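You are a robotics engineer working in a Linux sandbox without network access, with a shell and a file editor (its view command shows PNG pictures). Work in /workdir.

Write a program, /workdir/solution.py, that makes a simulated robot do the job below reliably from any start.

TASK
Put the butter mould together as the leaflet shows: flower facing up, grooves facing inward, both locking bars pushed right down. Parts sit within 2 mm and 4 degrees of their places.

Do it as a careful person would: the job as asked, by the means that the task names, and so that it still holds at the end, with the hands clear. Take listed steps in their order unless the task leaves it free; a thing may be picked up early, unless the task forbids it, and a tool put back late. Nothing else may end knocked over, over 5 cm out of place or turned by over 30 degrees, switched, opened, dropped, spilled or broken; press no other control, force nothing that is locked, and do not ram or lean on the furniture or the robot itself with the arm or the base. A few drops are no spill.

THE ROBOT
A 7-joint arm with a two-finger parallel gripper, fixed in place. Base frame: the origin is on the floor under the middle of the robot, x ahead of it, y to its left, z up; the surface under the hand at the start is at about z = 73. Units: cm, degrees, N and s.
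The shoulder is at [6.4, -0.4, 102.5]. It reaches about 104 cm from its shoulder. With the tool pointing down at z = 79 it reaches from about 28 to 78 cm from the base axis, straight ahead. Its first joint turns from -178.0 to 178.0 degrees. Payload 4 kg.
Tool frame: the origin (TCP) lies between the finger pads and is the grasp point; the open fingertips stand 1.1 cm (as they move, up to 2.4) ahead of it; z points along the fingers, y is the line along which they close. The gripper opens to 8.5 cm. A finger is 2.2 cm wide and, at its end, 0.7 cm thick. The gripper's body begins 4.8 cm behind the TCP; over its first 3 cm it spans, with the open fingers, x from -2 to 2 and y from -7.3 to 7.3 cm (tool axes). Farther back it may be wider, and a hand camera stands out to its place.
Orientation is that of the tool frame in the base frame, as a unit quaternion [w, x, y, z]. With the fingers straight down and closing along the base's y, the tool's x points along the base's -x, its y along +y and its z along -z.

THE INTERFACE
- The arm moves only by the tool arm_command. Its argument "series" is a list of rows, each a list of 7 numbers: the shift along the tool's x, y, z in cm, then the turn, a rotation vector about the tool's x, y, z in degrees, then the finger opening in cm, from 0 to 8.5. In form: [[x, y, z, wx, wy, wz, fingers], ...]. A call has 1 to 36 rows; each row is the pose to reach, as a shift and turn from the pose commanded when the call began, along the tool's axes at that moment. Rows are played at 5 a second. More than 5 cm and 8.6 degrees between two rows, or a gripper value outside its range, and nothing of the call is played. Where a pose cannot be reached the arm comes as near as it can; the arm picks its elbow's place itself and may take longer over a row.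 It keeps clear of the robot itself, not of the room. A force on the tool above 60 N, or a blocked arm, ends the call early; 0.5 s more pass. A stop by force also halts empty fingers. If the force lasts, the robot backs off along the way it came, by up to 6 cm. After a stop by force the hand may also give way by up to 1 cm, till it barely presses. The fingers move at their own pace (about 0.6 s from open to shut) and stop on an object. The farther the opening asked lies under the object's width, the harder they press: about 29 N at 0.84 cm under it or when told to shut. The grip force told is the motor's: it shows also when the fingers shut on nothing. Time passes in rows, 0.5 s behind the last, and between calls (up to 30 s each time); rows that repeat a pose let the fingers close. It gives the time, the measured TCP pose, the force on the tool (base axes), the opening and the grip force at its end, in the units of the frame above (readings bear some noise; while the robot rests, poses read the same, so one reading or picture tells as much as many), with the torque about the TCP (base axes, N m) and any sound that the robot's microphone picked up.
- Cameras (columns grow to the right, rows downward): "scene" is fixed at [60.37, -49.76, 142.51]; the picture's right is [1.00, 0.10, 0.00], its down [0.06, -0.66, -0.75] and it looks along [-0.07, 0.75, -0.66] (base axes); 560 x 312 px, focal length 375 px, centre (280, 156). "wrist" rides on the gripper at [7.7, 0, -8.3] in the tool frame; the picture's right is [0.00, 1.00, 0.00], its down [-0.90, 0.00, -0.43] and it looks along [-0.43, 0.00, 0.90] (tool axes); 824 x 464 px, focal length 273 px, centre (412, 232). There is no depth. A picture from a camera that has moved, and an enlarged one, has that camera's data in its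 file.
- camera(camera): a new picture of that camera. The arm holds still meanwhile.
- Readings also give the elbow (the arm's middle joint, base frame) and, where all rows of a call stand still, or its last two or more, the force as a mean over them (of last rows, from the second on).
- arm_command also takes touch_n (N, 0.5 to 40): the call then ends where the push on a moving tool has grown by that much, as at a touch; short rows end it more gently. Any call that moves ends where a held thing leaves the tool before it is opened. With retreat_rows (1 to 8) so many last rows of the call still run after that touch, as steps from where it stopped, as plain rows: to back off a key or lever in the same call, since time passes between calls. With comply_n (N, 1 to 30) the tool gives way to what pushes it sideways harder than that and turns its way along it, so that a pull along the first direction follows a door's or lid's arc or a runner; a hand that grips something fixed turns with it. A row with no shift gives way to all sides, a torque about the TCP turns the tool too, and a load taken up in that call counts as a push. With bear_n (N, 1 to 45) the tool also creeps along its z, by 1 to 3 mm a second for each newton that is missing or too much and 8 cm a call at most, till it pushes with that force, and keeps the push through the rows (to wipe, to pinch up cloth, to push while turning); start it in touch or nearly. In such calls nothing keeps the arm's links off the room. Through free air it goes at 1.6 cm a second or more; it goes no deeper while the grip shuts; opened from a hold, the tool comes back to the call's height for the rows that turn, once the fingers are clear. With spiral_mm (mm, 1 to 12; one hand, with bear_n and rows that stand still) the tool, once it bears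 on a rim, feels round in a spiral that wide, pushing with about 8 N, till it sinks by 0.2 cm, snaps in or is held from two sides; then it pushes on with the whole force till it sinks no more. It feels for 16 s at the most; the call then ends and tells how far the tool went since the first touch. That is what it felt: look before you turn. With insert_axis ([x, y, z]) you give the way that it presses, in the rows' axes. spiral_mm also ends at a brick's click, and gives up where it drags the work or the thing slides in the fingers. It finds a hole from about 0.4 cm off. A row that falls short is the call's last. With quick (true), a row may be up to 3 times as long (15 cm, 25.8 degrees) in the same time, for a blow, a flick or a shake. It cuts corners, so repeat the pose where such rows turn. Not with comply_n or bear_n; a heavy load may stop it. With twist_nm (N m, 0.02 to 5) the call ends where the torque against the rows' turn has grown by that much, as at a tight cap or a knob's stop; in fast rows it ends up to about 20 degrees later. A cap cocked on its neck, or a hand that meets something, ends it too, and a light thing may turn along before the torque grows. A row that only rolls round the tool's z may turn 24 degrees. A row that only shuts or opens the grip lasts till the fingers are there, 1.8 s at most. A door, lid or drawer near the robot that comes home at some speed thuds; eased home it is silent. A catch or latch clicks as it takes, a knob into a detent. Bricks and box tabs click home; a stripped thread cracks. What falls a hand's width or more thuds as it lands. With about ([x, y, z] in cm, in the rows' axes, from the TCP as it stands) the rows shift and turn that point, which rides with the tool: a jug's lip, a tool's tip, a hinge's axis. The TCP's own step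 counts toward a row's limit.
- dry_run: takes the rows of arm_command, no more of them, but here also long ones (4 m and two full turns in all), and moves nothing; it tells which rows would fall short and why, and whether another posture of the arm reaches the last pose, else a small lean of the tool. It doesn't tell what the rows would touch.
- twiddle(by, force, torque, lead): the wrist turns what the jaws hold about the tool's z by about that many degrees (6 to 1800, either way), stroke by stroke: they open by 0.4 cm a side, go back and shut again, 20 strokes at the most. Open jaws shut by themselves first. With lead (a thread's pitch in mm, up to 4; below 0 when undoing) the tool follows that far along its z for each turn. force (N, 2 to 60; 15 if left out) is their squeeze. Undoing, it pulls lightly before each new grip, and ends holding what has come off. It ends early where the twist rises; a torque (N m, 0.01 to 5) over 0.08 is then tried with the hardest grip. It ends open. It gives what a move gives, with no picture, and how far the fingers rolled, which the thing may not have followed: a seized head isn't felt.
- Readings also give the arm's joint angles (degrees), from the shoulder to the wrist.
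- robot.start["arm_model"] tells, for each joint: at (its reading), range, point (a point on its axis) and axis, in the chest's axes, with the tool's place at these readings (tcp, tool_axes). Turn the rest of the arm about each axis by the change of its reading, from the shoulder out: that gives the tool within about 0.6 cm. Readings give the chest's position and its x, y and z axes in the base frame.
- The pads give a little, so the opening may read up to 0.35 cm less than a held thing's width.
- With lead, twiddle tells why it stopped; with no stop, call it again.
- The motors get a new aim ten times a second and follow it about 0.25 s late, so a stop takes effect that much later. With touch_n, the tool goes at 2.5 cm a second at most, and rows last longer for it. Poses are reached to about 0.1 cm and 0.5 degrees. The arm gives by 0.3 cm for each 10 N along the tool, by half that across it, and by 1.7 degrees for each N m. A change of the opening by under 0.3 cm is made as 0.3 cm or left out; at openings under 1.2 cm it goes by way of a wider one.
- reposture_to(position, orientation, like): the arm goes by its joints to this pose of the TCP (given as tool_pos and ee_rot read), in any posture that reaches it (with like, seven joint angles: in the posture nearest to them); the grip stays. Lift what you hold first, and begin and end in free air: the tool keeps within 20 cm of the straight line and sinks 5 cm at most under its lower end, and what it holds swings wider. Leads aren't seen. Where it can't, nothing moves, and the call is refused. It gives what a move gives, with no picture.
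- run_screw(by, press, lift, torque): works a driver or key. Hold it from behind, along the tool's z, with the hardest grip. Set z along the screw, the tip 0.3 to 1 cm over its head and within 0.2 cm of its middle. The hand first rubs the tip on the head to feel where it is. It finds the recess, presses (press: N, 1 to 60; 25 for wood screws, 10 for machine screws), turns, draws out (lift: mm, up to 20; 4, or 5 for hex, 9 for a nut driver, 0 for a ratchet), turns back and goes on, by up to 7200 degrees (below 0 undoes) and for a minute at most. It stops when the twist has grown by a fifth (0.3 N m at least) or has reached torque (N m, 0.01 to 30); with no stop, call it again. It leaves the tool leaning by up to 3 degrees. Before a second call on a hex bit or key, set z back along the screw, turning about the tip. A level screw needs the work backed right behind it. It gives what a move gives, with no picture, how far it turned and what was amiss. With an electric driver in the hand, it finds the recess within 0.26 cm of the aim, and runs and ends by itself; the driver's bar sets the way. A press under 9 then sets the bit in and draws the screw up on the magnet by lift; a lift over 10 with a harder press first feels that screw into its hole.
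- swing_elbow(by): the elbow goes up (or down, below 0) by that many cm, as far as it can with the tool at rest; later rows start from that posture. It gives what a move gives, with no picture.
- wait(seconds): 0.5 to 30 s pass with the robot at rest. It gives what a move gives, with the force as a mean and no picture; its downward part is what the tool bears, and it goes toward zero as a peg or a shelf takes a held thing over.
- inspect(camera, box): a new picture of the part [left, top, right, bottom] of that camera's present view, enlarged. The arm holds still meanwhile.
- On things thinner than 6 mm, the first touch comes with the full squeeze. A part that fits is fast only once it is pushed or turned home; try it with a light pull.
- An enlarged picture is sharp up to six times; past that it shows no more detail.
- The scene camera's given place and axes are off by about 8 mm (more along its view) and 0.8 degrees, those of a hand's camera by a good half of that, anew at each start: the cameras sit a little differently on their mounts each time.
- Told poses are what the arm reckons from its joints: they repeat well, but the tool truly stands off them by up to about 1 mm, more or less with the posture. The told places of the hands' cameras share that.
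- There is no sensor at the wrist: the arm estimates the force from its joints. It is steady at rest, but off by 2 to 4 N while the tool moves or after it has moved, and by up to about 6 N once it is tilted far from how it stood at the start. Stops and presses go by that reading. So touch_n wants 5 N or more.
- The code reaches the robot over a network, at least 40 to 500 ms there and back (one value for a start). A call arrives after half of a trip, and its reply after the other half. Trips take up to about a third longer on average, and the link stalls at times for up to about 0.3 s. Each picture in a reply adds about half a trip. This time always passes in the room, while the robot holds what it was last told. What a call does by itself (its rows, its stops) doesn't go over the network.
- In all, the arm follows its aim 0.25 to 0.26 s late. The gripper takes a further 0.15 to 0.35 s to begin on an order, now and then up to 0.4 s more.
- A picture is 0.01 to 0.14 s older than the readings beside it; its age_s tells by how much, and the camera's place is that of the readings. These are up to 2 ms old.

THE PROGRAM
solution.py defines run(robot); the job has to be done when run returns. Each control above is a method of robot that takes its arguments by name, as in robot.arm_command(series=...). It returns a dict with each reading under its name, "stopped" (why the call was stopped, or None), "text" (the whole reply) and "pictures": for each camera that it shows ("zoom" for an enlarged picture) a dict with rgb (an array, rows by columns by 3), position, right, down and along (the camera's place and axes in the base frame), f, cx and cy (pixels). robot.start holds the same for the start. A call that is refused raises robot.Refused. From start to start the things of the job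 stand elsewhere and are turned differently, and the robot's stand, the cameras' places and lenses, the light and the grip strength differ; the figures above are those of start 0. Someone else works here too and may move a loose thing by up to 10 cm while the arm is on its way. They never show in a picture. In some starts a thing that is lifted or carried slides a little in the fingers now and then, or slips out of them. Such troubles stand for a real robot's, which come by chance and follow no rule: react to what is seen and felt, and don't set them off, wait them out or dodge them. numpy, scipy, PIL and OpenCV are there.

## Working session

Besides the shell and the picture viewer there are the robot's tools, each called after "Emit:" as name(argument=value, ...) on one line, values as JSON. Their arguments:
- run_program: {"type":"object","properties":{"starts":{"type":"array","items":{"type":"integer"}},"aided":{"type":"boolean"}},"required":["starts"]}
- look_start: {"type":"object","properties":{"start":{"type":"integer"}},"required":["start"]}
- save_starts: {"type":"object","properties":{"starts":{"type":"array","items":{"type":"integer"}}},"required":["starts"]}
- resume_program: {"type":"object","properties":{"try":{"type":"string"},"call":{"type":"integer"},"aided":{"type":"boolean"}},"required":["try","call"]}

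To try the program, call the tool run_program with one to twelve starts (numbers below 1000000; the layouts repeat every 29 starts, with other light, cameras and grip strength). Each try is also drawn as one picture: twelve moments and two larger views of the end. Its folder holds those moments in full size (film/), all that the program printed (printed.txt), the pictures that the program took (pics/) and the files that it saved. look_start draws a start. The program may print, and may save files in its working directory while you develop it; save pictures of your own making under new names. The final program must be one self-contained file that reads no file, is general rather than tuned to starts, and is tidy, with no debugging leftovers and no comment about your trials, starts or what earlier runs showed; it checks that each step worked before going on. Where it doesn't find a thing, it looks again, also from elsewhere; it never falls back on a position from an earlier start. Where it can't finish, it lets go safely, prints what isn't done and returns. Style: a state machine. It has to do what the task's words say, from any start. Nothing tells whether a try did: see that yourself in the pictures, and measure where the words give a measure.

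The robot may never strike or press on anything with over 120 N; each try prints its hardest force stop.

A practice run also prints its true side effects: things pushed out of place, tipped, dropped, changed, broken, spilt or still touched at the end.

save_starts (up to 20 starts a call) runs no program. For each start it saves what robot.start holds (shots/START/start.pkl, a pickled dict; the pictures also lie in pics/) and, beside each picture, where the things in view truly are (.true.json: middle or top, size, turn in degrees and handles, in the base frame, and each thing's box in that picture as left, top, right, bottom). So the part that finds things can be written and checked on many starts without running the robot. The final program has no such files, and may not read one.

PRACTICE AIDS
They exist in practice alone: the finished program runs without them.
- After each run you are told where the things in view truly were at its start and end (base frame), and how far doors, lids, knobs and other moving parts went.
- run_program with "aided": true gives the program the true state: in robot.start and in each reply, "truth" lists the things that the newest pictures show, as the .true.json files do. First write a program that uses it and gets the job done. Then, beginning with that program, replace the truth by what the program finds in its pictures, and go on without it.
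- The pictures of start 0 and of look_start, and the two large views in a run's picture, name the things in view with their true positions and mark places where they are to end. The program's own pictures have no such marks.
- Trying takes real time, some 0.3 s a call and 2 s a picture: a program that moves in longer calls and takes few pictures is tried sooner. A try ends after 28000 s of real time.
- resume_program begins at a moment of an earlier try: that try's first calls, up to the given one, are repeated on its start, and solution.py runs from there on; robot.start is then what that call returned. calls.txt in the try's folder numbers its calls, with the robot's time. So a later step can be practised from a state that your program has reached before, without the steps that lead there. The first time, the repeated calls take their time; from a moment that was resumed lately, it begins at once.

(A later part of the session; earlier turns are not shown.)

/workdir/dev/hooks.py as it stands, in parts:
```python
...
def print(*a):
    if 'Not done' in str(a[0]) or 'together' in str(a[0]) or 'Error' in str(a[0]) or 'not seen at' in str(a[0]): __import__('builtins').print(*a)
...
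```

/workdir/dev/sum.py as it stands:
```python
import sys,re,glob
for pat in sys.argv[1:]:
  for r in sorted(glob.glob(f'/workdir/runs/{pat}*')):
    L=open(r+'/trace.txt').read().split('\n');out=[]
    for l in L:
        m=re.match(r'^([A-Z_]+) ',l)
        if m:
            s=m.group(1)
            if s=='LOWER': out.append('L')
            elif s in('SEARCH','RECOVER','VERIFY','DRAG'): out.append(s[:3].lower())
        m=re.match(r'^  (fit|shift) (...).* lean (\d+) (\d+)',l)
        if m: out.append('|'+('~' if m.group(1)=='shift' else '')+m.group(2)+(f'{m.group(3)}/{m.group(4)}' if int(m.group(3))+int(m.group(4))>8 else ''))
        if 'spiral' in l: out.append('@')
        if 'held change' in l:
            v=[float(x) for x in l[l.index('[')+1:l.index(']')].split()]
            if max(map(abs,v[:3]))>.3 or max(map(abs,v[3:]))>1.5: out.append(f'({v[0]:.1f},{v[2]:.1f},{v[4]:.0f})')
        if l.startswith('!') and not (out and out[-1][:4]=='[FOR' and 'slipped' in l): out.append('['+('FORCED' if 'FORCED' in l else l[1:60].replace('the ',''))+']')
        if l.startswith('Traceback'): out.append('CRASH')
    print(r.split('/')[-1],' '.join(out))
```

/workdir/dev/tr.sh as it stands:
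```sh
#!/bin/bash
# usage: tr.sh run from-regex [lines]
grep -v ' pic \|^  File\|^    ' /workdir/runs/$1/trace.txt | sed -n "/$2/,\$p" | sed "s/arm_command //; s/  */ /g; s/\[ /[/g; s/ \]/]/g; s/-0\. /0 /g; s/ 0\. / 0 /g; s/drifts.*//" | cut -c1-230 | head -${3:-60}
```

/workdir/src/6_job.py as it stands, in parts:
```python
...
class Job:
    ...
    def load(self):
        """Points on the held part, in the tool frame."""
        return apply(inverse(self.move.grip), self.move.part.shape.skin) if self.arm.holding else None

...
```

Emit:
run_program(starts=[29,30,31,33,37,40,43,44,45,46,47,48], aided=true)

```text
start 29: the program ran to its end; ended at 320 s after 154 calls; force stops 0; side effects: none; picture: runs/020_start29/film.png
truly, at the start (base frame, cm): carved flower block middle [73.1, -3.3, 74.1], turned 144.0 degrees; long grooved board middle [36.3, 40.6, 77.4], turned -129.0 degrees; short end board middle [72.1, 11.8, 76.9], turned -17.0 degrees; dark locking bar middle [41.7, 24.1, 74.5], turned 92.0 degrees; long grooved board middle [40.9, 36.8, 77.4], turned 51.0 degrees; short end board middle [77.9, 10.1, 76.9], turned -17.0 degrees; dark locking bar middle [54.2, 13.3, 74.5], turned 72.0 degrees
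truly, at the end (base frame, cm): carved flower block middle [57.6, 27.9, 75.7], turned 135.0 degrees; long grooved board middle [60.1, 30.4, 77.8], turned 135.0 degrees; short end board middle [53.8, 31.8, 78.3], turned -45.0 degrees; dark locking bar middle [52.4, 33.2, 80.9], turned 135.0 degrees; long grooved board middle [55.1, 25.5, 77.8], turned -45.0 degrees; short end board middle [61.5, 24.1, 78.3], turned -45.0 degrees; dark locking bar middle [62.9, 22.7, 80.9], turned 135.0 degrees; leaflet middle [77.6, 34.1, 86.3], turned -40.0 degrees; slotted side rest middle [38.6, 38.6, 74.2], turned -39.0 degrees; slotted end rest middle [75.0, 11.0, 74.2], turned -17.0 degrees
The butter mould is put together.

start 30: the program ran to its end; ended at 365 s after 158 calls; force stops 0; side effects: none; picture: runs/020_start30/film.png
truly, at the start (base frame, cm): carved flower block middle [65.6, 6.4, 74.1], turned -21.0 degrees; long grooved board middle [30.4, 52.6, 77.4], turned -126.0 degrees; short end board middle [61.9, 25.9, 76.9], turned -53.0 degrees; dark locking bar middle [36.7, 31.9, 74.5], turned 101.0 degrees; long grooved board middle [35.2, 49.1, 77.4], turned 54.0 degrees; short end board middle [65.5, 21.2, 76.9], turned -53.0 degrees; dark locking bar middle [52.3, 22.4, 74.5], turned 80.0 degrees; slotted end rest middle [63.7, 23.6, 74.2], turned -53.0 degrees; gold cone disc middle [73.4, -5.5, 76.0], turned -45.0 degrees; silver cone disc middle [79.5, 0.7, 76.0], turned -45.0 degrees
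truly, at the end (base frame, cm): carved flower block middle [50.5, 35.0, 75.7], turned -45.0 degrees; long grooved board middle [53.0, 37.5, 77.8], turned 135.0 degrees; short end board middle [46.7, 38.9, 78.3], turned -45.0 degrees; dark locking bar middle [45.3, 40.3, 80.9], turned 135.0 degrees; long grooved board middle [48.1, 32.5, 77.8], turned -45.0 degrees; short end board middle [54.4, 31.2, 78.3], turned -45.0 degrees; dark locking bar middle [55.8, 29.8, 80.9], turned -45.0 degrees; leaflet middle [64.7, 50.2, 86.3], turned -46.0 degrees; slotted end rest middle [63.6, 23.7, 74.2], turned -52.0 degrees; slotted side rest middle [32.8, 50.8, 74.2], turned -36.0 degrees
The butter mould is put together.

start 31: the program ran to its end; ended at 307 s after 153 calls; force stops 0; side effects: none; picture: runs/020_start31/film.png
truly, at the start (base frame, cm): carved flower block middle [69.7, -4.1, 74.1], turned -39.0 degrees; long grooved board middle [36.9, 42.0, 77.4], turned -153.0 degrees; short end board middle [65.3, 13.2, 76.9], turned -53.0 degrees; dark locking bar middle [44.8, 21.6, 74.5], turned 147.0 degrees; long grooved board middle [39.6, 36.6, 77.4], turned 27.0 degrees; short end board middle [68.9, 8.4, 76.9], turned -53.0 degrees; dark locking bar middle [54.6, 10.4, 74.5], turned -93.0 degrees; slotted side rest middle [38.3, 39.3, 74.2], turned -63.0 degrees; leaflet middle [67.9, 44.6, 86.3], turned -38.0 degrees
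truly, at the end (base frame, cm): carved flower block middle [57.6, 27.9, 75.7], turned -45.0 degrees; long grooved board middle [60.1, 30.4, 77.8], turned 135.0 degrees; short end board middle [53.8, 31.8, 78.3], turned -45.0 degrees; dark locking bar middle [62.9, 22.7, 80.9], turned 135.0 degrees; long grooved board middle [55.2, 25.4, 77.8], turned -45.0 degrees; short end board middle [61.6, 24.1, 78.3], turned -45.0 degrees; dark locking bar middle [52.4, 33.1, 80.9], turned -45.0 degrees; leaflet middle [67.9, 44.6, 86.3], turned -38.0 degrees; slotted end rest middle [67.1, 10.9, 74.2], turned -54.0 degrees; slotted side rest middle [38.3, 39.3, 74.2], turned -64.0 degrees
The butter mould is put together.

start 33: the program ran to its end; ended at 368 s after 157 calls; force stops 0; side effects: none; picture: runs/020_start33/film.png
truly, at the start (base frame, cm): carved flower block middle [68.3, 13.3, 74.1], turned -51.0 degrees; long grooved board middle [40.5, 44.3, 77.4], turned -105.0 degrees; short end board middle [79.7, 15.5, 76.9], turned -61.0 degrees; dark locking bar middle [44.8, 27.5, 74.5], turned 37.0 degrees; long grooved board middle [46.3, 42.8, 77.4], turned 75.0 degrees; short end board middle [82.7, 10.2, 76.9], turned -61.0 degrees; dark locking bar middle [54.1, 17.0, 74.5], turned 44.0 degrees; slotted side rest middle [43.4, 43.6, 74.2], turned -15.0 degrees
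truly, at the end (base frame, cm): carved flower block middle [61.2, 31.4, 75.7], turned -45.0 degrees; long grooved board middle [63.7, 34.0, 77.8], turned 135.0 degrees; short end board middle [57.3, 35.3, 78.3], turned -45.0 degrees; dark locking bar middle [66.4, 26.2, 80.9], turned 135.0 degrees; long grooved board middle [58.7, 29.0, 77.8], turned -45.0 degrees; short end board middle [65.1, 27.6, 78.3], turned -45.0 degrees; dark locking bar middle [56.0, 36.7, 80.9], turned 135.0 degrees; leaflet middle [74.1, 50.0, 86.3], turned -45.0 degrees; slotted side rest middle [43.4, 43.6, 74.2], turned -15.0 degrees; slotted end rest middle [81.2, 12.8, 74.2], turned -61.0 degrees
The butter mould is put together.

start 37: the program ran to its end; ended at 317 s after 155 calls; force stops 0; side effects: none; picture: runs/020_start37/film.png
truly, at the start (base frame, cm): carved flower block middle [67.8, 10.1, 74.1], turned 164.0 degrees; long grooved board middle [37.2, 50.9, 77.4], turned -130.0 degrees; short end board middle [76.0, 20.1, 76.9], turned -32.0 degrees; dark locking bar middle [45.4, 32.4, 74.5], turned 179.0 degrees; long grooved board middle [41.8, 47.1, 77.4], turned 50.0 degrees; short end board middle [81.2, 16.9, 76.9], turned -32.0 degrees; dark locking bar middle [60.0, 20.4, 74.5], turned -73.0 degrees; slotted end rest middle [78.6, 18.5, 74.2], turned -32.0 degrees
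truly, at the end (base frame, cm): carved flower block middle [57.6, 35.0, 75.7], turned 135.0 degrees; long grooved board middle [60.1, 37.5, 77.8], turned 135.0 degrees; short end board middle [53.8, 38.9, 78.3], turned -45.0 degrees; dark locking bar middle [52.4, 40.2, 80.9], turned 135.0 degrees; long grooved board middle [55.2, 32.5, 77.8], turned -45.0 degrees; short end board middle [61.5, 31.2, 78.3], turned -45.0 degrees; dark locking bar middle [62.9, 29.8, 80.9], turned -45.0 degrees; leaflet middle [72.1, 48.4, 86.3], turned -41.0 degrees; slotted side rest middle [39.5, 49.0, 74.2], turned -40.0 degrees; slotted end rest middle [78.5, 18.5, 74.2], turned -32.0 degrees
The butter mould is put together.

start 40: the program ran to its end; ended at 329 s after 156 calls; force stops 0; side effects: none; picture: runs/020_start40/film.png
truly, at the start (base frame, cm): carved flower block middle [72.0, 10.0, 74.1], turned -5.0 degrees; long grooved board middle [36.3, 52.0, 77.4], turned -127.0 degrees; short end board middle [70.9, 28.2, 76.9], turned -53.0 degrees; dark locking bar middle [47.2, 36.3, 74.5], turned 162.0 degrees; long grooved board middle [41.0, 48.4, 77.4], turned 53.0 degrees; short end board middle [74.6, 23.4, 76.9], turned -53.0 degrees; dark locking bar middle [54.5, 27.8, 74.5], turned 5.0 degrees; slotted side rest middle [38.6, 50.2, 74.2], turned -37.0 degrees
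truly, at the end (base frame, cm): carved flower block middle [57.6, 42.1, 75.7], turned -45.0 degrees; long grooved board middle [60.1, 44.6, 77.8], turned 135.0 degrees; short end board middle [53.8, 46.0, 78.3], turned -45.0 degrees; dark locking bar middle [52.4, 47.3, 80.9], turned 135.0 degrees; long grooved board middle [55.2, 39.6, 77.8], turned -45.0 degrees; short end board middle [61.6, 38.2, 78.3], turned -45.0 degrees; dark locking bar middle [62.8, 36.9, 80.9], turned -45.0 degrees; leaflet middle [78.1, 46.8, 86.3], turned -54.0 degrees; slotted side rest middle [38.8, 50.1, 74.2], turned -37.0 degrees; slotted end rest middle [72.9, 25.7, 74.2], turned -53.0 degrees
The butter mould is put together.

start 43: the program ran to its end; ended at 726 s after 307 calls; force stops 0; side effects: none; picture: runs/020_start43/film.png
truly, at the start (base frame, cm): carved flower block middle [46.8, 34.5, 74.1], turned -42.0 degrees; long grooved board middle [31.2, 58.5, 77.4], turned -150.0 degrees; short end board middle [63.1, 24.1, 76.9], turned -47.0 degrees; dark locking bar middle [39.5, 42.2, 74.5], turned -7.0 degrees; long grooved board middle [34.2, 53.3, 77.4], turned 30.0 degrees; short end board middle [67.2, 19.7, 76.9], turned -47.0 degrees; dark locking bar middle [54.0, 27.9, 74.5], turned 118.0 degrees; slotted side rest middle [32.7, 55.9, 74.2], turned -60.0 degrees
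truly, at the end (base frame, cm): carved flower block middle [54.0, 45.6, 75.7], turned -45.0 degrees; long grooved board middle [56.6, 48.1, 77.8], turned 135.0 degrees; short end board middle [69.0, 30.8, 76.1], turned -120.0 degrees; dark locking bar middle [39.0, 42.2, 74.5], turned -8.0 degrees; long grooved board middle [48.7, 37.3, 74.1], turned -45.0 degrees; short end board middle [45.2, 29.5, 73.5], turned 71.0 degrees; dark locking bar middle [54.0, 27.8, 74.5], turned 118.0 degrees; leaflet middle [70.4, 57.1, 86.3], turned -43.0 degrees; slotted end rest middle [65.6, 21.4, 74.2], turned -48.0 degrees; slotted side rest middle [32.7, 55.9, 74.2], turned -60.0 degrees
Not done: long board, end board, end board, locking bar, locking bar

start 44: the program ran to its end; ended at 360 s after 176 calls; force stops 0; side effects: none; picture: runs/020_start44/film.png
truly, at the start (base frame, cm): carved flower block middle [72.0, 12.9, 74.1], turned 110.0 degrees; long grooved board middle [29.8, 43.8, 77.4], turned -125.0 degrees; short end board middle [58.9, 21.6, 76.9], turned -11.0 degrees; dark locking bar middle [37.0, 30.7, 74.5], turned 159.0 degrees; long grooved board middle [34.7, 40.4, 77.4], turned 55.0 degrees; short end board middle [64.7, 20.4, 76.9], turned -11.0 degrees; dark locking bar middle [58.2, 10.5, 74.5], turned 74.0 degrees; gold cone disc middle [73.4, -5.5, 76.0], turned -45.0 degrees; silver cone disc middle [79.6, -11.7, 76.0], turned -45.0 degrees; silver cone disc middle [79.5, 0.7, 76.0], turned -45.0 degrees; slotted end rest middle [61.8, 21.0, 74.2], turned -11.0 degrees; gold cone disc middle [85.7, -5.5, 76.0], turned -45.0 degrees; pegged draining board middle [85.7, -5.5, 75.0], turned -45.0 degrees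; silver cone disc middle [85.7, -17.8, 76.0], turned -45.0 degrees; gold cone disc middle [85.7, 6.8, 76.0], turned -45.0 degrees
truly, at the end (base frame, cm): carved flower block middle [50.5, 35.0, 75.7], turned -45.0 degrees; long grooved board middle [53.0, 37.5, 77.8], turned 135.0 degrees; short end board middle [46.7, 38.9, 78.3], turned -45.0 degrees; dark locking bar middle [45.3, 40.3, 80.9], turned 135.0 degrees; long grooved board middle [48.0, 32.6, 77.8], turned -45.0 degrees; short end board middle [54.4, 31.2, 78.3], turned -45.0 degrees; dark locking bar middle [55.8, 29.8, 80.9], turned 135.0 degrees; leaflet middle [68.8, 45.8, 86.3], turned -47.0 degrees; slotted end rest middle [61.8, 21.0, 74.2], turned -11.0 degrees; slotted side rest middle [32.1, 42.2, 74.2], turned -35.0 degrees
The butter mould is put together.

start 45: the program ran to its end; ended at 343 s after 154 calls; force stops 0; side effects: none; picture: runs/020_start45/film.png
truly, at the start (base frame, cm): carved flower block middle [62.9, 16.2, 74.1], turned 103.0 degrees; long grooved board middle [36.3, 49.2, 77.4], turned -155.0 degrees; short end board middle [73.3, 23.4, 76.9], turned -50.0 degrees; dark locking bar middle [45.3, 29.0, 74.5], turned 107.0 degrees; long grooved board middle [38.8, 43.7, 77.4], turned 25.0 degrees; short end board middle [77.2, 18.8, 76.9], turned -50.0 degrees; dark locking bar middle [53.8, 24.0, 74.5], turned 83.0 degrees; gold cone disc middle [80.5, -5.5, 76.0], turned -45.0 degrees; silver cone disc middle [86.6, -11.7, 76.0], turned -45.0 degrees; silver cone disc middle [86.6, 0.6, 76.0], turned -45.0 degrees; slotted end rest middle [75.2, 21.1, 74.2], turned -50.0 degrees
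truly, at the end (base frame, cm): carved flower block middle [57.6, 35.0, 75.7], turned -45.0 degrees; long grooved board middle [60.1, 37.5, 77.8], turned 135.0 degrees; short end board middle [53.8, 38.9, 78.3], turned -45.0 degrees; dark locking bar middle [52.4, 40.3, 80.9], turned 135.0 degrees; long grooved board middle [55.1, 32.6, 77.8], turned -45.0 degrees; short end board middle [61.5, 31.2, 78.3], turned -45.0 degrees; dark locking bar middle [62.8, 29.8, 80.9], turned 135.0 degrees; leaflet middle [70.6, 49.4, 86.3], turned -45.0 degrees; slotted side rest middle [37.4, 46.6, 74.2], turned -65.0 degrees; slotted end rest middle [75.2, 21.2, 74.2], turned -50.0 degrees
The butter mould is put together.

start 46: the program ran to its end; ended at 87 s after 24 calls; force stops 0; side effects: none; picture: runs/020_start46/film.png
truly, at the start (base frame, cm): carved flower block middle [63.2, 10.0, 74.1], turned -103.0 degrees; long grooved board middle [32.2, 50.4, 77.4], turned -155.0 degrees; short end board middle [69.8, 19.4, 76.9], turned -14.0 degrees; dark locking bar middle [39.4, 33.8, 74.5], turned -114.0 degrees; long grooved board middle [34.7, 44.9, 77.4], turned 25.0 degrees; short end board middle [75.6, 18.0, 76.9], turned -14.0 degrees; dark locking bar middle [55.2, 18.5, 74.5], turned -103.0 degrees; gold cone disc middle [73.4, -5.5, 76.0], turned -45.0 degrees
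truly, at the end (base frame, cm): carved flower block middle [63.2, 10.0, 74.1], turned -103.0 degrees; long grooved board middle [32.2, 50.4, 77.4], turned -155.0 degrees; short end board middle [69.8, 19.4, 76.9], turned -14.0 degrees; dark locking bar middle [39.4, 33.8, 74.5], turned -114.0 degrees; long grooved board middle [34.7, 44.9, 77.4], turned 25.0 degrees; short end board middle [75.6, 18.0, 76.9], turned -14.0 degrees; dark locking bar middle [55.2, 18.5, 74.5], turned -103.0 degrees; leaflet middle [67.3, 48.5, 86.3], turned -46.0 degrees; slotted end rest middle [72.7, 18.7, 74.2], turned -14.0 degrees; slotted side rest middle [33.4, 47.7, 74.2], turned -65.0 degrees
Not done: flower block, long board, long board, end board, end board, locking bar, locking bar

start 47: the program ran to its end; ended at 329 s after 151 calls; force stops 0; side effects: none; picture: runs/020_start47/film.png
truly, at the start (base frame, cm): carved flower block middle [67.8, 9.8, 74.1], turned 0.0 degrees; long grooved board middle [33.1, 47.5, 77.4], turned -126.0 degrees; short end board middle [70.7, 22.9, 76.9], turned -18.0 degrees; dark locking bar middle [43.8, 28.8, 74.5], turned -120.0 degrees; long grooved board middle [37.9, 44.0, 77.4], turned 54.0 degrees; short end board middle [76.4, 21.0, 76.9], turned -18.0 degrees; dark locking bar middle [52.8, 20.6, 74.5], turned -6.0 degrees; slotted side rest middle [35.5, 45.7, 74.2], turned -36.0 degrees
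truly, at the end (base frame, cm): carved flower block middle [57.6, 35.0, 75.7], turned -45.0 degrees; long grooved board middle [60.1, 37.5, 77.8], turned 135.0 degrees; short end board middle [53.8, 38.9, 78.3], turned -45.0 degrees; dark locking bar middle [62.9, 29.8, 80.9], turned -45.0 degrees; long grooved board middle [55.2, 32.5, 77.8], turned -45.0 degrees; short end board middle [61.6, 31.1, 78.3], turned -45.0 degrees; dark locking bar middle [52.4, 40.2, 80.9], turned -45.0 degrees; leaflet middle [74.7, 46.5, 86.3], turned -44.0 degrees; slotted end rest middle [73.5, 22.0, 74.2], turned -18.0 degrees; slotted side rest middle [35.5, 45.7, 74.2], turned -37.0 degrees
The butter mould is put together.

start 48: the program ran to its end; ended at 316 s after 159 calls; force stops 0; side effects: none; picture: runs/020_start48/film.png
truly, at the start (base frame, cm): carved flower block middle [50.1, 16.3, 74.1], turned -47.0 degrees; long grooved board middle [28.9, 54.7, 77.4], turned -126.0 degrees; short end board middle [56.9, 25.2, 76.9], turned -66.0 degrees; dark locking bar middle [31.8, 34.5, 74.5], turned 92.0 degrees; long grooved board middle [33.7, 51.1, 77.4], turned 54.0 degrees; short end board middle [59.3, 19.7, 76.9], turned -66.0 degrees; dark locking bar middle [41.7, 26.2, 74.5], turned 87.0 degrees; slotted end rest middle [58.1, 22.4, 74.2], turned -66.0 degrees; leaflet middle [58.8, 56.5, 86.3], turned -43.0 degrees
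truly, at the end (base frame, cm): carved flower block middle [47.0, 38.6, 75.7], turned -45.0 degrees; long grooved board middle [49.5, 41.1, 77.8], turned 135.0 degrees; short end board middle [43.2, 42.5, 78.3], turned -45.0 degrees; dark locking bar middle [52.2, 33.3, 80.9], turned 135.0 degrees; long grooved board middle [44.5, 36.1, 77.8], turned -45.0 degrees; short end board middle [50.9, 34.7, 78.3], turned -45.0 degrees; dark locking bar middle [41.8, 43.8, 80.9], turned 135.0 degrees; leaflet middle [58.8, 56.5, 86.3], turned -43.0 degrees; slotted end rest middle [58.1, 22.4, 74.2], turned -66.0 degrees; slotted side rest middle [31.3, 52.9, 74.2], turned -36.0 degrees
The butter mould is put together.
```

```bash
cd /workdir; python dev/sum.py 020; dev/tr.sh 020_start46 . 80
```

```text
020_start29 |flo L @ |lon (-0.0,-0.4,0) L |lon L |end L |end8/8 L |loc L |loc L ver
020_start30 |flo L |lon L |lon L |end L |end L |loc L |loc24/24 L ver
020_start31 |flo L |lon L |lon L |end L |end L |loc L |loc L ver
020_start33 |flo L |lon L |lon L |end8/8 L |end16/16 L |loc L |loc L ver
020_start37 |flo L |lon L |lon L |end8/8 L |end16/16 L |loc L |loc L ver
020_start40 |flo L |lon L |lon L |end L |end L |loc L |loc L ver
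020_start43 |flo L |lon L |lon L |end L @ (0.0,-0.6,1) L @ L @ L @ (0.1,0.1,-2) L @ [end board does not go down] rec L sea |end L @ L @ L @ (0.5,-0.0,1) [end board does not come to rest over its goal] rec [end board is not seen in fingers] rec sea dra sea |~lon48/45 (0.6,-0.0,0) L sea |lon58/32 L dra [there is no way to take long board] rec sea dra [there is no way to take long board] rec sea dra [there is no way to take long board] rec sea dra [there is no way to take long board] rec sea dra [there is no way to take long board] rec sea dra [there is no way to take long board] rec
020_start44 |flo [part slipped out of fingers] rec sea |flo L |lon L |lon L |end (0.1,-0.6,-0) L |end (0.1,-1.9,-2) L |loc (0.1,-0.3,1) L |loc L ver
020_start45 |flo L |lon L |lon L |end L |end8/8 L |loc L |loc L ver
020_start46 [arm stopped on its way: fell short] rec [arm stopped on its way: fell short] rec [arm stopped on its way: fell short] rec [arm stopped on its way: fell short] rec [arm stopped on its way: fell short] rec [arm stopped on its way: fell short] rec [arm stopped on its way: fell short] rec [arm stopped on its way: fell short] rec [arm stopped on its way: fell short] rec [arm stopped on its way: fell short] rec [arm stopped on its way: fell short] rec [arm stopped on its way: fell short] rec [arm stopped on its way: fell short] rec [arm stopped on its way: fell short] rec [arm stopped on its way: fell short] rec [arm stopped on its way: fell short] rec [arm stopped on its way: fell short] rec [arm stopped on its way: fell short] rec [arm stopped on its way: fell short] rec [arm stopped on its way: fell short] rec [arm stopped on its way: fell short] rec [arm stopped on its way: fell short] rec [arm stopped on its way: fell short] rec [arm stopped on its way: fell short] rec
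020_start47 |flo L |lon L |lon (-0.1,-0.6,0) L |end L |end8/8 L |loc (0.0,-0.3,0) L |loc L ver
020_start48 |flo L |lon L |lon L |end L |end L |loc L |loc L ver
ORIENT 
CALIBRATE 
 #1 n=18 [-5.98 39.97 0.79 1.81 2.78 23.73 8.5] -> [49.92, 25.64, 107.25] F [-1.0, -0.4, -1.6] gap 8.51 t 5.8 
!the arm stopped on its way: fell short
RECOVER 
ORIENT 
CALIBRATE 
 #2 n=9 [1.69 13.21 0.05 1.11 0.82 7.76 8.5] -> [49.92, 25.61, 107.27] F [-0.9, -0.4, -1.6] gap 8.51 t 9.4 
!the arm stopped on its way: fell short
RECOVER 
ORIENT 
CALIBRATE 
 #3 n=9 [1.7 13.24 0.07 1.11 0.82 7.76 8.5] -> [50.07, 25.67, 107.25] F [-0.9, -0.4, 0.4] gap 8.51 t 13.1 
!the arm stopped on its way: fell short
RECOVER 
ORIENT 
CALIBRATE 
 #4 n=9 [1.93 13.13 0.06 1.12 0.81 7.3 8.5] -> [50.12, 25.74, 107.27] F [-2.0, 0.2, -0.4] gap 8.51 t 16.8 
!the arm stopped on its way: fell short
RECOVER 
ORIENT 
CALIBRATE 
 #5 n=9 [1.96 13.04 0.19 1.57 0.71 7.32 8.5] -> [50.12, 25.74, 107.29] F [-1.6, -0.7, 0.4] gap 8.51 t 20.7 
!the arm stopped on its way: fell short
RECOVER 
ORIENT 
CALIBRATE 
 #6 n=9 [2.09 13.02 0.21 1.58 0.7 6.73 8.5] -> [50.23, 25.84, 107.28] F [-2.6, 0.5, 0.7] gap 8.51 t 24.4 
!the arm stopped on its way: fell short
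RECOVER 
ORIENT 
CALIBRATE 
 #7 n=9 [2.16 12.9 0.2 1.58 0.7 6.73 8.5] -> [50.36, 25.93, 107.4] F [-2.4, 0.5, 0.0] gap 8.51 t 28.1 
!the arm stopped on its way: fell short
RECOVER 
ORIENT 
CALIBRATE 
 #8 n=9 [2.26 12.77 0.33 1.58 0.7 6.73 8.5] -> [50.32, 25.95, 107.36] F [-2.7, -0.7, 1.7] gap 8.51 t 31.8 
!the arm stopped on its way: fell short
RECOVER 
ORIENT 
CALIBRATE 
 #9 n=9 [2.29 12.75 0.42 2.15 0.57 6.39 8.5] -> [50.42, 26.0, 107.39] F [-2.2, -0.5, 0.3] gap 8.51 t 35.3 
!the arm stopped on its way: fell short
RECOVER 
ORIENT 
CALIBRATE 
 #10 n=9 [2.4 12.67 0.45 2.12 0.46 6.28 8.5] -> [50.44, 26.04, 107.37] F [-2.0, 0.0, 0.7] gap 8.51 t 38.8 
!the arm stopped on its way: fell short
RECOVER 
ORIENT 
CALIBRATE 
 #11 n=9 [2.48 12.61 0.4 2.11 0.93 5.93 8.5] -> [50.56, 26.12, 107.36] F [-1.8, 0.8, 1.2] gap 8.51 t 42.3 
!the arm stopped on its way: fell short
RECOVER 
ORIENT 
CALIBRATE 
 #12 n=9 [2.6 12.49 0.4 2.09 0.81 5.82 8.5] -> [50.51, 26.17, 107.47] F [-0.9, 1.5, 2.5] gap 8.51 t 45.9 
!the arm stopped on its way: fell short
RECOVER 
ORIENT 
CALIBRATE 
 #13 n=9 [2.61 12.44 0.63 2.68 0.8 5.47 8.5] -> [50.63, 26.23, 107.44] F [-1.8, 0.3, 2.4] gap 8.51 t 49.5 
!the arm stopped on its way: fell short
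RECOVER 
ORIENT 
CALIBRATE 
 #14 n=9 [2.7 12.34 0.61 2.68 0.8 5.47 8.5] -> [50.62, 26.23, 107.45] F [-1.7, 0.3, 2.4] gap 8.51 t 52.8 
!the arm stopped on its way: fell short
RECOVER 
ORIENT 
CALIBRATE 
 #15 n=9 [2.69 12.35 0.62 2.68 0.8 5.47 8.5] -> [50.74, 26.31, 107.46] F [-0.8, 0.1, 1.3] gap 8.51 t 56.4 
!the arm stopped on its way: fell short
RECOVER 
ORIENT 
CALIBRATE 
 #16 n=9 [2.88 12.21 0.63 2.69 0.79 5. 8.5] -> [50.76, 26.39, 107.47] F [-1.9, -1.2, 0.8] gap 8.51 t 60.0 
!the arm stopped on its way: fell short
RECOVER 
```

```bash
cd /workdir; head -c 2500 runs/020_start46/texts.txt; python - <<'E'
import pickle
s=pickle.load(open('/workdir/runs/020_start46/start.pkl','rb'))
print(s['text'][:900]); print(s['arm_model'])
E
```

```text
#1 clock: 5.8
tool_pos: [49.92, 25.64, 107.25]
ee_rot: [-0.016, 0.139, 0.99, -0.007]
contact_force: [-1.0, -0.4, -1.6]
wrist_torque: [0.01, -0.21, -0.15]
finger_gap: 8.51
grasp_force: 0.1
joint angles: [175.3, -48.7, 95.4, 64.3, 48.6, 104.3, 101.4]
elbow: [37.2, -1.27, 130.7]
out of reach, approached as far as the arm can: row 11 (row 11: joint 1 at its end (1 is at the shoulder); short by 1.8 cm and 1.0 degrees)
joints allow a turn about the tool's z of: [270.0, -80.0]
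chest position: [-0.0, 0.02, 102.49]
chest axes: [[1.0, 0.0, 0.0], [0.0, 1.0, 0.0], [0.0, 0.0, 1.0]]
#2 clock: 9.4
tool_pos: [49.92, 25.61, 107.27]
ee_rot: [-0.016, 0.139, 0.99, -0.007]
contact_force: [-0.9, -0.4, -1.6]
wrist_torque: [0.01, -0.2, -0.16]
finger_gap: 8.51
grasp_force: 0.1
joint angles: [175.3, -48.7, 95.4, 64.4, 48.6, 104.3, 101.4]
elbow: [37.2, -1.27, 130.7]
out of reach, approached as far as the arm can: row 2 (row 2: joint 1 at its end (1 is at the shoulder); short by 2.6 cm and 1.0 degrees)
joints allow a turn about the tool's z of: [270.0, -80.0]
chest position: [-0.0, 0.02, 102.49]
chest axes: [[1.0, 0.0, 0.0], [0.0, 1.0, 0.0], [0.0, 0.0, 1.0]]
#3 clock: 13.1
tool_pos: [50.07, 25.67, 107.25]
ee_rot: [-0.016, 0.143, 0.99, -0.007]
contact_force: [-0.9, -0.4, 0.4]
wrist_torque: [0.08, -0.28, -0.07]
finger_gap: 8.51
grasp_force: 0.0
joint angles: [175.5, -48.8, 95.6, 64.0, 48.7, 104.3, 101.1]
elbow: [37.2, -1.21, 130.69]
out of reach, approached as far as the arm can: row 2 (row 2: joint 1 at its end (1 is at the shoulder); short by 2.6 cm and 1.0 degrees)
joints allow a turn about the tool's z of: [270.0, -80.0]
chest position: [-0.0, 0.02, 102.49]
chest axes: [[1.0, 0.0, 0.0], [0.0, 1.0, 0.0], [0.0, 0.0, 1.0]]
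#4 clock: 16.8
tool_pos: [50.12, 25.74, 107.27]
ee_rot: [-0.016, 0.143, 0.99, -0.003]
contact_force: [-2.0, 0.2, -0.4]
wrist_torque: [-0.01, -0.38, -0.2]
finger_gap: 8.51
grasp_force: 0.1
joint angles: [175.2, -48.8, 95.3, 64.1, 48.6, 103.9, 101.1]
elbow: [37.21, -1.39, 130.69]
out of reach, approached as far as the arm can: row 2 (row 2: joint 1 at its end (1 is at the shoulder); short by 2.6 cm and 1.0 degrees)
joints allow a turn about the tool's z of: [270.0, -80.0]
chest position: [-0.0, 0.02, 102.49]
chest axes: [[1.0, 0.0, 0.0], [0.0, 1.0, 0.0], [0.0, 0.0, 1.0]]
#5 clock: 20.7
tool_pos: [50.12, 25.74, 107.29]
ee_rot: [-0.016, 0.148, 0.989, -0.003]
contact_force: [-1.6, -0.7, 0.4]
wrist_torque: [0.15, -0.27, -0.25]
finger_gap: 8.51
grasp_force: 0.1
joint angleclock: 0.0
tool_pos: [45.95, -1.16, 107.87]
ee_rot: [0.0, 0.0, 1.0, -0.001]
contact_force: [0.0, 0.0, 0.0]
wrist_torque: [0.0, 0.0, 0.0]
finger_gap: 8.51
grasp_force: 0.0
joint angles: [125.5, -42.5, 80.0, 88.1, 42.3, 98.2, 138.4]
elbow: [23.1, -22.09, 133.9]
chest position: [-0.0, 0.02, 102.49]
chest axes: [[1.0, 0.0002, 0.0], [-0.0002, 1.0, 0.0], [0.0, 0.0, 1.0]]
{'at': [125.49, -42.45, 79.99, 88.12, 42.26, 98.21, 138.35], 'range': [[-175.0, 175.0], [-126.0, 126.0], [-175.0, 175.0], [2.0, 145.0], [-175.0, 175.0], [-117.0, 117.0], [-175.0, 175.0]], 'point': [[6.0, 0.0, -12.84], [6.44, 0.31, 0.0], [15.2, -10.88, 15.52], [23.09, -22.13, 31.47], [38.15, -8.11, 34.84], [45.97, -1.12, 36.34], [45.96, -1.14, 19.59]], 'axis': [[0.0, 0.0, 1.0], [-0.8142, -0.5806, 0.0], [-0.3919, 0.5496, -0.7378], [-0.5634, 0.4907, 0.6647], [-0.7398, -0.6578, -0.1414], [-0.6643, 0.7474, -0.0014], [0.0001, 0.002, 1.0]], 'slides': [False, False, False, False, False, False, False], 'tcp': [45.96, -1.17, 5.39], 'tool_axes': [[-1.0, 0.0002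, 0.0001], [0.0002, 1.0, -0.002], [-0.0001, -0.002, -1.0]]}
```

View /workdir/runs/020_start46/film.png

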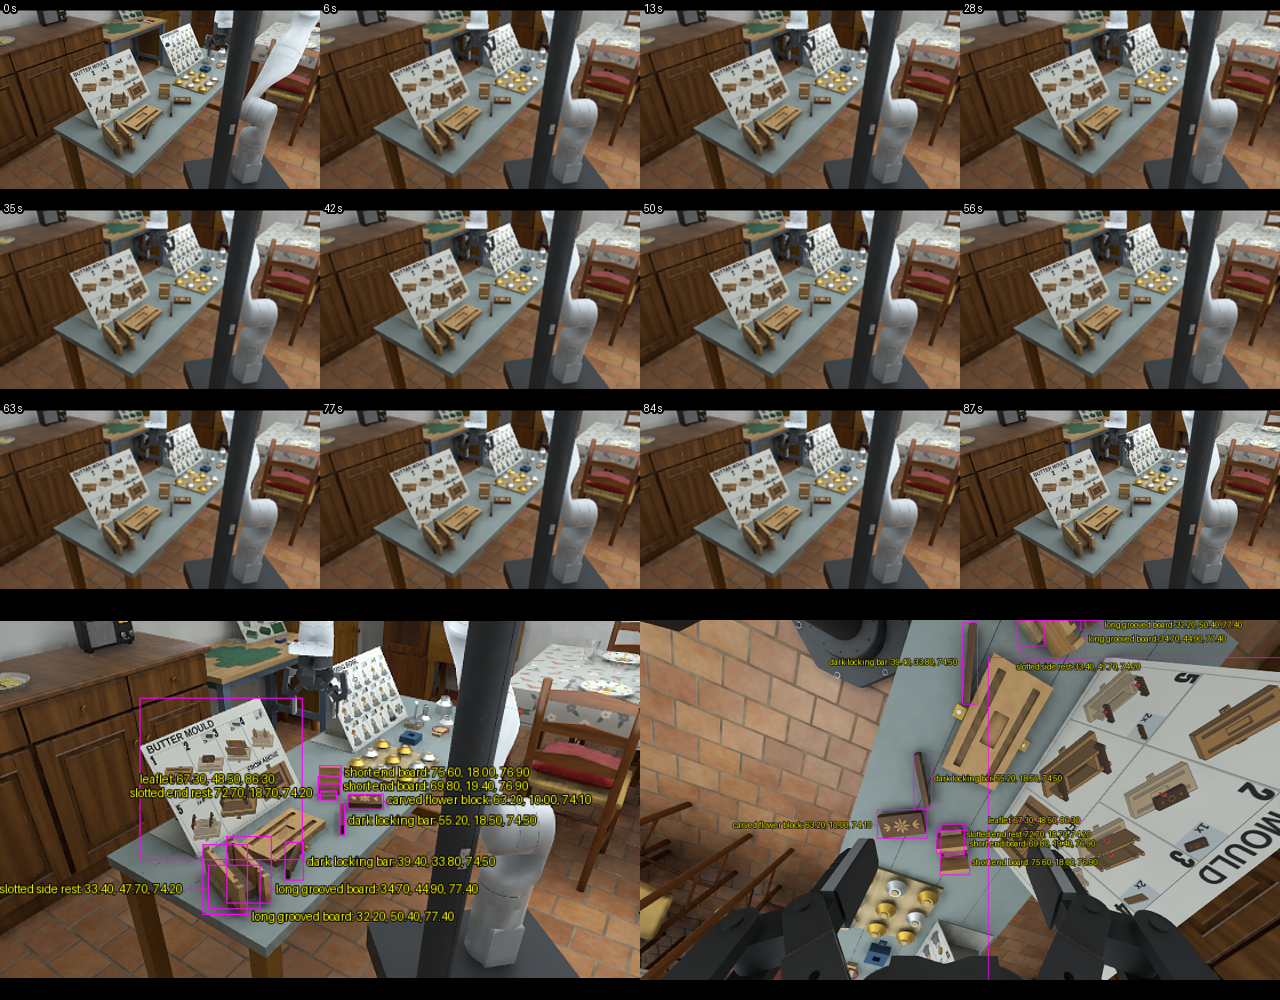

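```bash
cd /workdir; python - <<'E'
import pickle,glob
for s in range(32):
    d=pickle.load(open(f'/workdir/shots/{s}/start.pkl','rb'))
    print(s,d['tool_pos'],d['joint angles'],d['elbow'])
for r in sorted(glob.glob('/workdir/runs/020*')):
    d=pickle.load(open(r+'/start.pkl','rb'))
    print(r[-8:],d['tool_pos'],d['joint angles'],d['elbow'])
E
grep -h swing_elbow runs/020*/trace.txt | cut -c1-260
```

```text
0 [33.2, 31.79, 106.95] [48.7, 15.0, -0.6, 84.6, 0.1, 80.5, 130.6] [13.6, 7.79, 143.1]
1 [51.85, -16.19, 102.8] [5.8, 28.5, 41.9, 78.3, -18.9, 80.3, -144.2] [26.4, 1.38, 139.31]
2 [42.29, 18.06, 103.43] [-1.4, 18.1, -37.3, 91.2, 11.2, 74.6, 142.4] [18.72, -0.98, 142.61]
3 [23.14, 39.73, 106.14] [65.7, 17.1, -1.0, 83.3, 0.2, 79.6, 113.3] [11.61, 11.0, 142.68]
4 [51.36, -17.82, 103.05] [3.8, 28.4, 42.0, 77.9, -18.9, 80.6, -142.3] [26.4, 0.58, 139.29]
5 [54.26, 2.78, 98.01] [-27.5, 36.7, -53.7, 82.7, 29.9, 75.5, 151.8] [27.61, -12.08, 136.51]
6 [18.43, 46.91, 101.13] [75.1, 25.6, 0.2, 79.8, -0.2, 74.6, 105.1] [11.19, 17.41, 140.4]
7 [50.24, -6.02, 107.45] [14.0, 19.8, 32.3, 79.5, -10.5, 83.7, -162.2] [20.29, 2.89, 142.0]
8 [51.57, -1.51, 101.26] [-42.0, 40.9, -74.9, 84.1, 39.4, 84.7, 147.4] [25.39, -18.89, 134.71]
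9 [31.93, 35.34, 104.83] [52.3, 18.2, -1.7, 84.1, 0.5, 77.7, 125.9] [14.39, 10.01, 142.51]
10 [54.52, -11.24, 99.97] [11.5, 31.2, 41.4, 79.6, -20.6, 76.9, -149.6] [27.77, 3.7, 138.3]
11 [48.4, 4.92, 105.64] [-32.6, 27.4, -61.8, 83.7, 24.2, 83.1, 150.7] [21.38, -10.89, 140.1]
12 [46.58, 7.2, 104.52] [-31.0, 25.4, -61.4, 88.0, 22.5, 79.9, 148.1] [20.58, -9.79, 140.73]
13 [51.23, -13.48, 103.89] [10.5, 26.3, 43.5, 79.9, -18.0, 80.9, -147.2] [24.8, 2.82, 140.02]
14 [15.03, 40.87, 104.25] [76.1, 15.8, -1.7, 88.6, 0.5, 75.6, 102.1] [9.31, 10.89, 142.99]
15 [53.78, -2.96, 101.31] [24.6, 28.8, 45.7, 82.0, -20.6, 77.9, -157.9] [25.1, 7.91, 139.1]
16 [15.86, 43.16, 102.67] [75.2, 19.5, -2.4, 86.2, 0.9, 74.2, 102.2] [10.11, 13.38, 142.1]
17 [45.84, 3.64, 106.92] [-43.5, 41.1, -93.8, 86.4, 41.2, 95.2, 132.9] [24.89, -19.59, 134.6]
18 [46.08, -17.63, 108.06] [4.1, 19.5, 40.9, 80.3, -12.7, 84.8, -143.7] [20.5, 0.39, 142.02]
19 [14.8, 43.53, 99.74] [79.1, 20.8, 0.9, 89.9, -0.3, 69.2, 101.9] [9.39, 14.62, 141.8]
20 [42.82, 16.88, 102.48] [-4.4, 18.8, -39.1, 92.5, 12.3, 73.1, 143.2] [19.09, -1.68, 142.38]
21 [46.01, -0.43, 105.67] [126.1, -43.6, 80.9, 91.5, 43.2, 95.0, 136.2] [23.69, -22.51, 133.41]
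22 [45.33, -7.69, 105.42] [9.8, 13.3, 27.0, 90.9, -6.2, 77.2, -162.1] [15.9, 1.09, 143.39]
23 [50.29, -20.65, 99.5] [-2.1, 29.2, 37.2, 82.2, -17.8, 74.5, -139.5] [26.78, -1.4, 139.0]
24 [52.02, -15.66, 101.22] [6.1, 28.9, 40.8, 80.5, -18.9, 77.6, -144.8] [26.61, 1.47, 139.1]
25 [32.55, 39.71, 102.29] [60.4, 24.1, 6.7, 80.1, -2.8, 76.0, 126.4] [14.99, 14.7, 140.89]
26 [30.68, 34.23, 105.68] [52.7, 15.8, -1.7, 85.9, 0.5, 78.3, 125.5] [13.39, 8.79, 143.0]
27 [43.19, 15.77, 103.94] [-4.0, 17.4, -35.9, 90.8, 10.4, 75.2, 146.7] [18.1, -1.49, 142.8]
28 [44.97, 9.51, 108.1] [-32.6, 26.8, -72.3, 84.4, 25.4, 87.2, 140.9] [21.02, -10.7, 140.31]
29 [42.14, -23.29, 107.87] [-9.3, 17.4, 33.2, 82.0, -9.5, 83.4, -137.6] [18.61, -2.7, 142.5]
30 [45.35, 7.65, 103.91] [-32.9, 25.2, -64.4, 90.8, 23.0, 78.7, 146.1] [20.1, -10.2, 140.8]
31 [35.18, 29.57, 104.71] [42.7, 15.3, -3.3, 88.4, 0.9, 76.4, 134.0] [14.5, 7.11, 143.11]
_start29 [42.14, -23.29, 107.87] [-9.3, 17.4, 33.2, 82.0, -9.5, 83.4, -137.6] [18.61, -2.7, 142.5]
_start30 [45.35, 7.65, 103.91] [-32.9, 25.2, -64.4, 90.8, 23.0, 78.7, 146.1] [20.1, -10.2, 140.8]
_start31 [35.18, 29.57, 104.71] [42.7, 15.3, -3.3, 88.4, 0.9, 76.4, 134.0] [14.5, 7.11, 143.11]
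_start33 [22.54, 40.05, 104.74] [66.9, 17.6, -0.7, 85.1, 0.2, 77.4, 112.5] [11.49, 11.5, 142.6]
_start37 [47.96, 15.67, 105.28] [-9.8, 26.0, -47.5, 80.4, 19.0, 81.8, 142.7] [23.71, -3.82, 140.49]
_start40 [28.34, 36.23, 107.09] [57.4, 15.9, -0.9, 83.1, 0.2, 81.0, 121.6] [12.69, 9.4, 142.94]
_start43 [14.23, 42.32, 105.34] [79.6, 17.1, 1.2, 84.6, -0.4, 78.3, 101.7] [8.8, 12.12, 142.69]
_start44 [54.09, -5.56, 101.83] [19.8, 28.7, 43.4, 80.3, -19.8, 78.6, -156.1] [25.61, 6.31, 139.2]
_start45 [53.81, -7.81, 98.49] [15.5, 29.8, 40.0, 84.3, -19.5, 73.0, -153.5] [26.7, 5.0, 138.8]
_start46 [45.95, -1.16, 107.87] [125.5, -42.5, 80.0, 88.1, 42.3, 98.2, 138.4] [23.1, -22.09, 133.9]
_start47 [17.87, 42.35, 104.63] [75.1, 18.4, 1.2, 84.2, -0.4, 77.4, 106.3] [9.92, 12.7, 142.39]
_start48 [42.25, 24.21, 108.05] [21.6, 18.2, -17.1, 79.2, 5.3, 83.4, 141.6] [18.18, 4.19, 142.5]
  #126 swing_elbow n=1 [0 0 0 0 0 0 0] {'by': 8.465976550163703} -> [55.68, 21.98, 80.74] F [0.1, 0.4, 0.0] gap 2.4 t 298.8 [11.3, 63.1, -17.5, 53.2, 3.7, 86.2, 146.5]  
  #16 swing_elbow n=1 [0 0 0 0 0 0 0] {'by': 5.193380211478129} -> [68.39, 13.35, 79.68] F [0.7, -0.8, 0.2] gap 7.51 t 50.4 [19.9, 58.4, 19.1, 59.7, -18.3, 64.2, -52.3]  
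  #16 swing_elbow n=1 [0 0 0 0 0 0 0] {'by': 4.969585567736914} -> [46.62, 34.48, 79.54] F [-1.7, 0.3, 0.1] gap 7.52 t 47.0 [50.5, 46.5, 17.7, 87.3, -17.2, 48.9, -68.9]  
  #227 swing_elbow n=1 [0 0 0 0 0 0 0] {'by': 4.370586240647057} -> [60.47, 30.32, 82.98] F [1.4, -1.8, -0.1] gap 8.51 t 542.3 [16.7, 53.3, 15.1, 87.4, -75.1, 61.6, -55.1]  
  #250 swing_elbow n=1 [0 0 0 0 0 0 0] {'by': 10.11227635990933} -> [80.56, 30.48, 95.15] F [0.0, 0.7, -0.8] gap 3.36 t 593.8 [46.3, 64.6, 19.9, 43.5, 43.2, 58.7, -89.9]  
  #121 swing_elbow n=1 [0 0 0 0 0 0 0] {'by': 6.452788561300167} -> [43.84, 28.86, 80.6] F [-2.4, 1.3, 0.6] gap 3.33 t 271.8 [50.5, 40.6, 19.8, 98.6, -17.0, 44.6, -52.7]  
```

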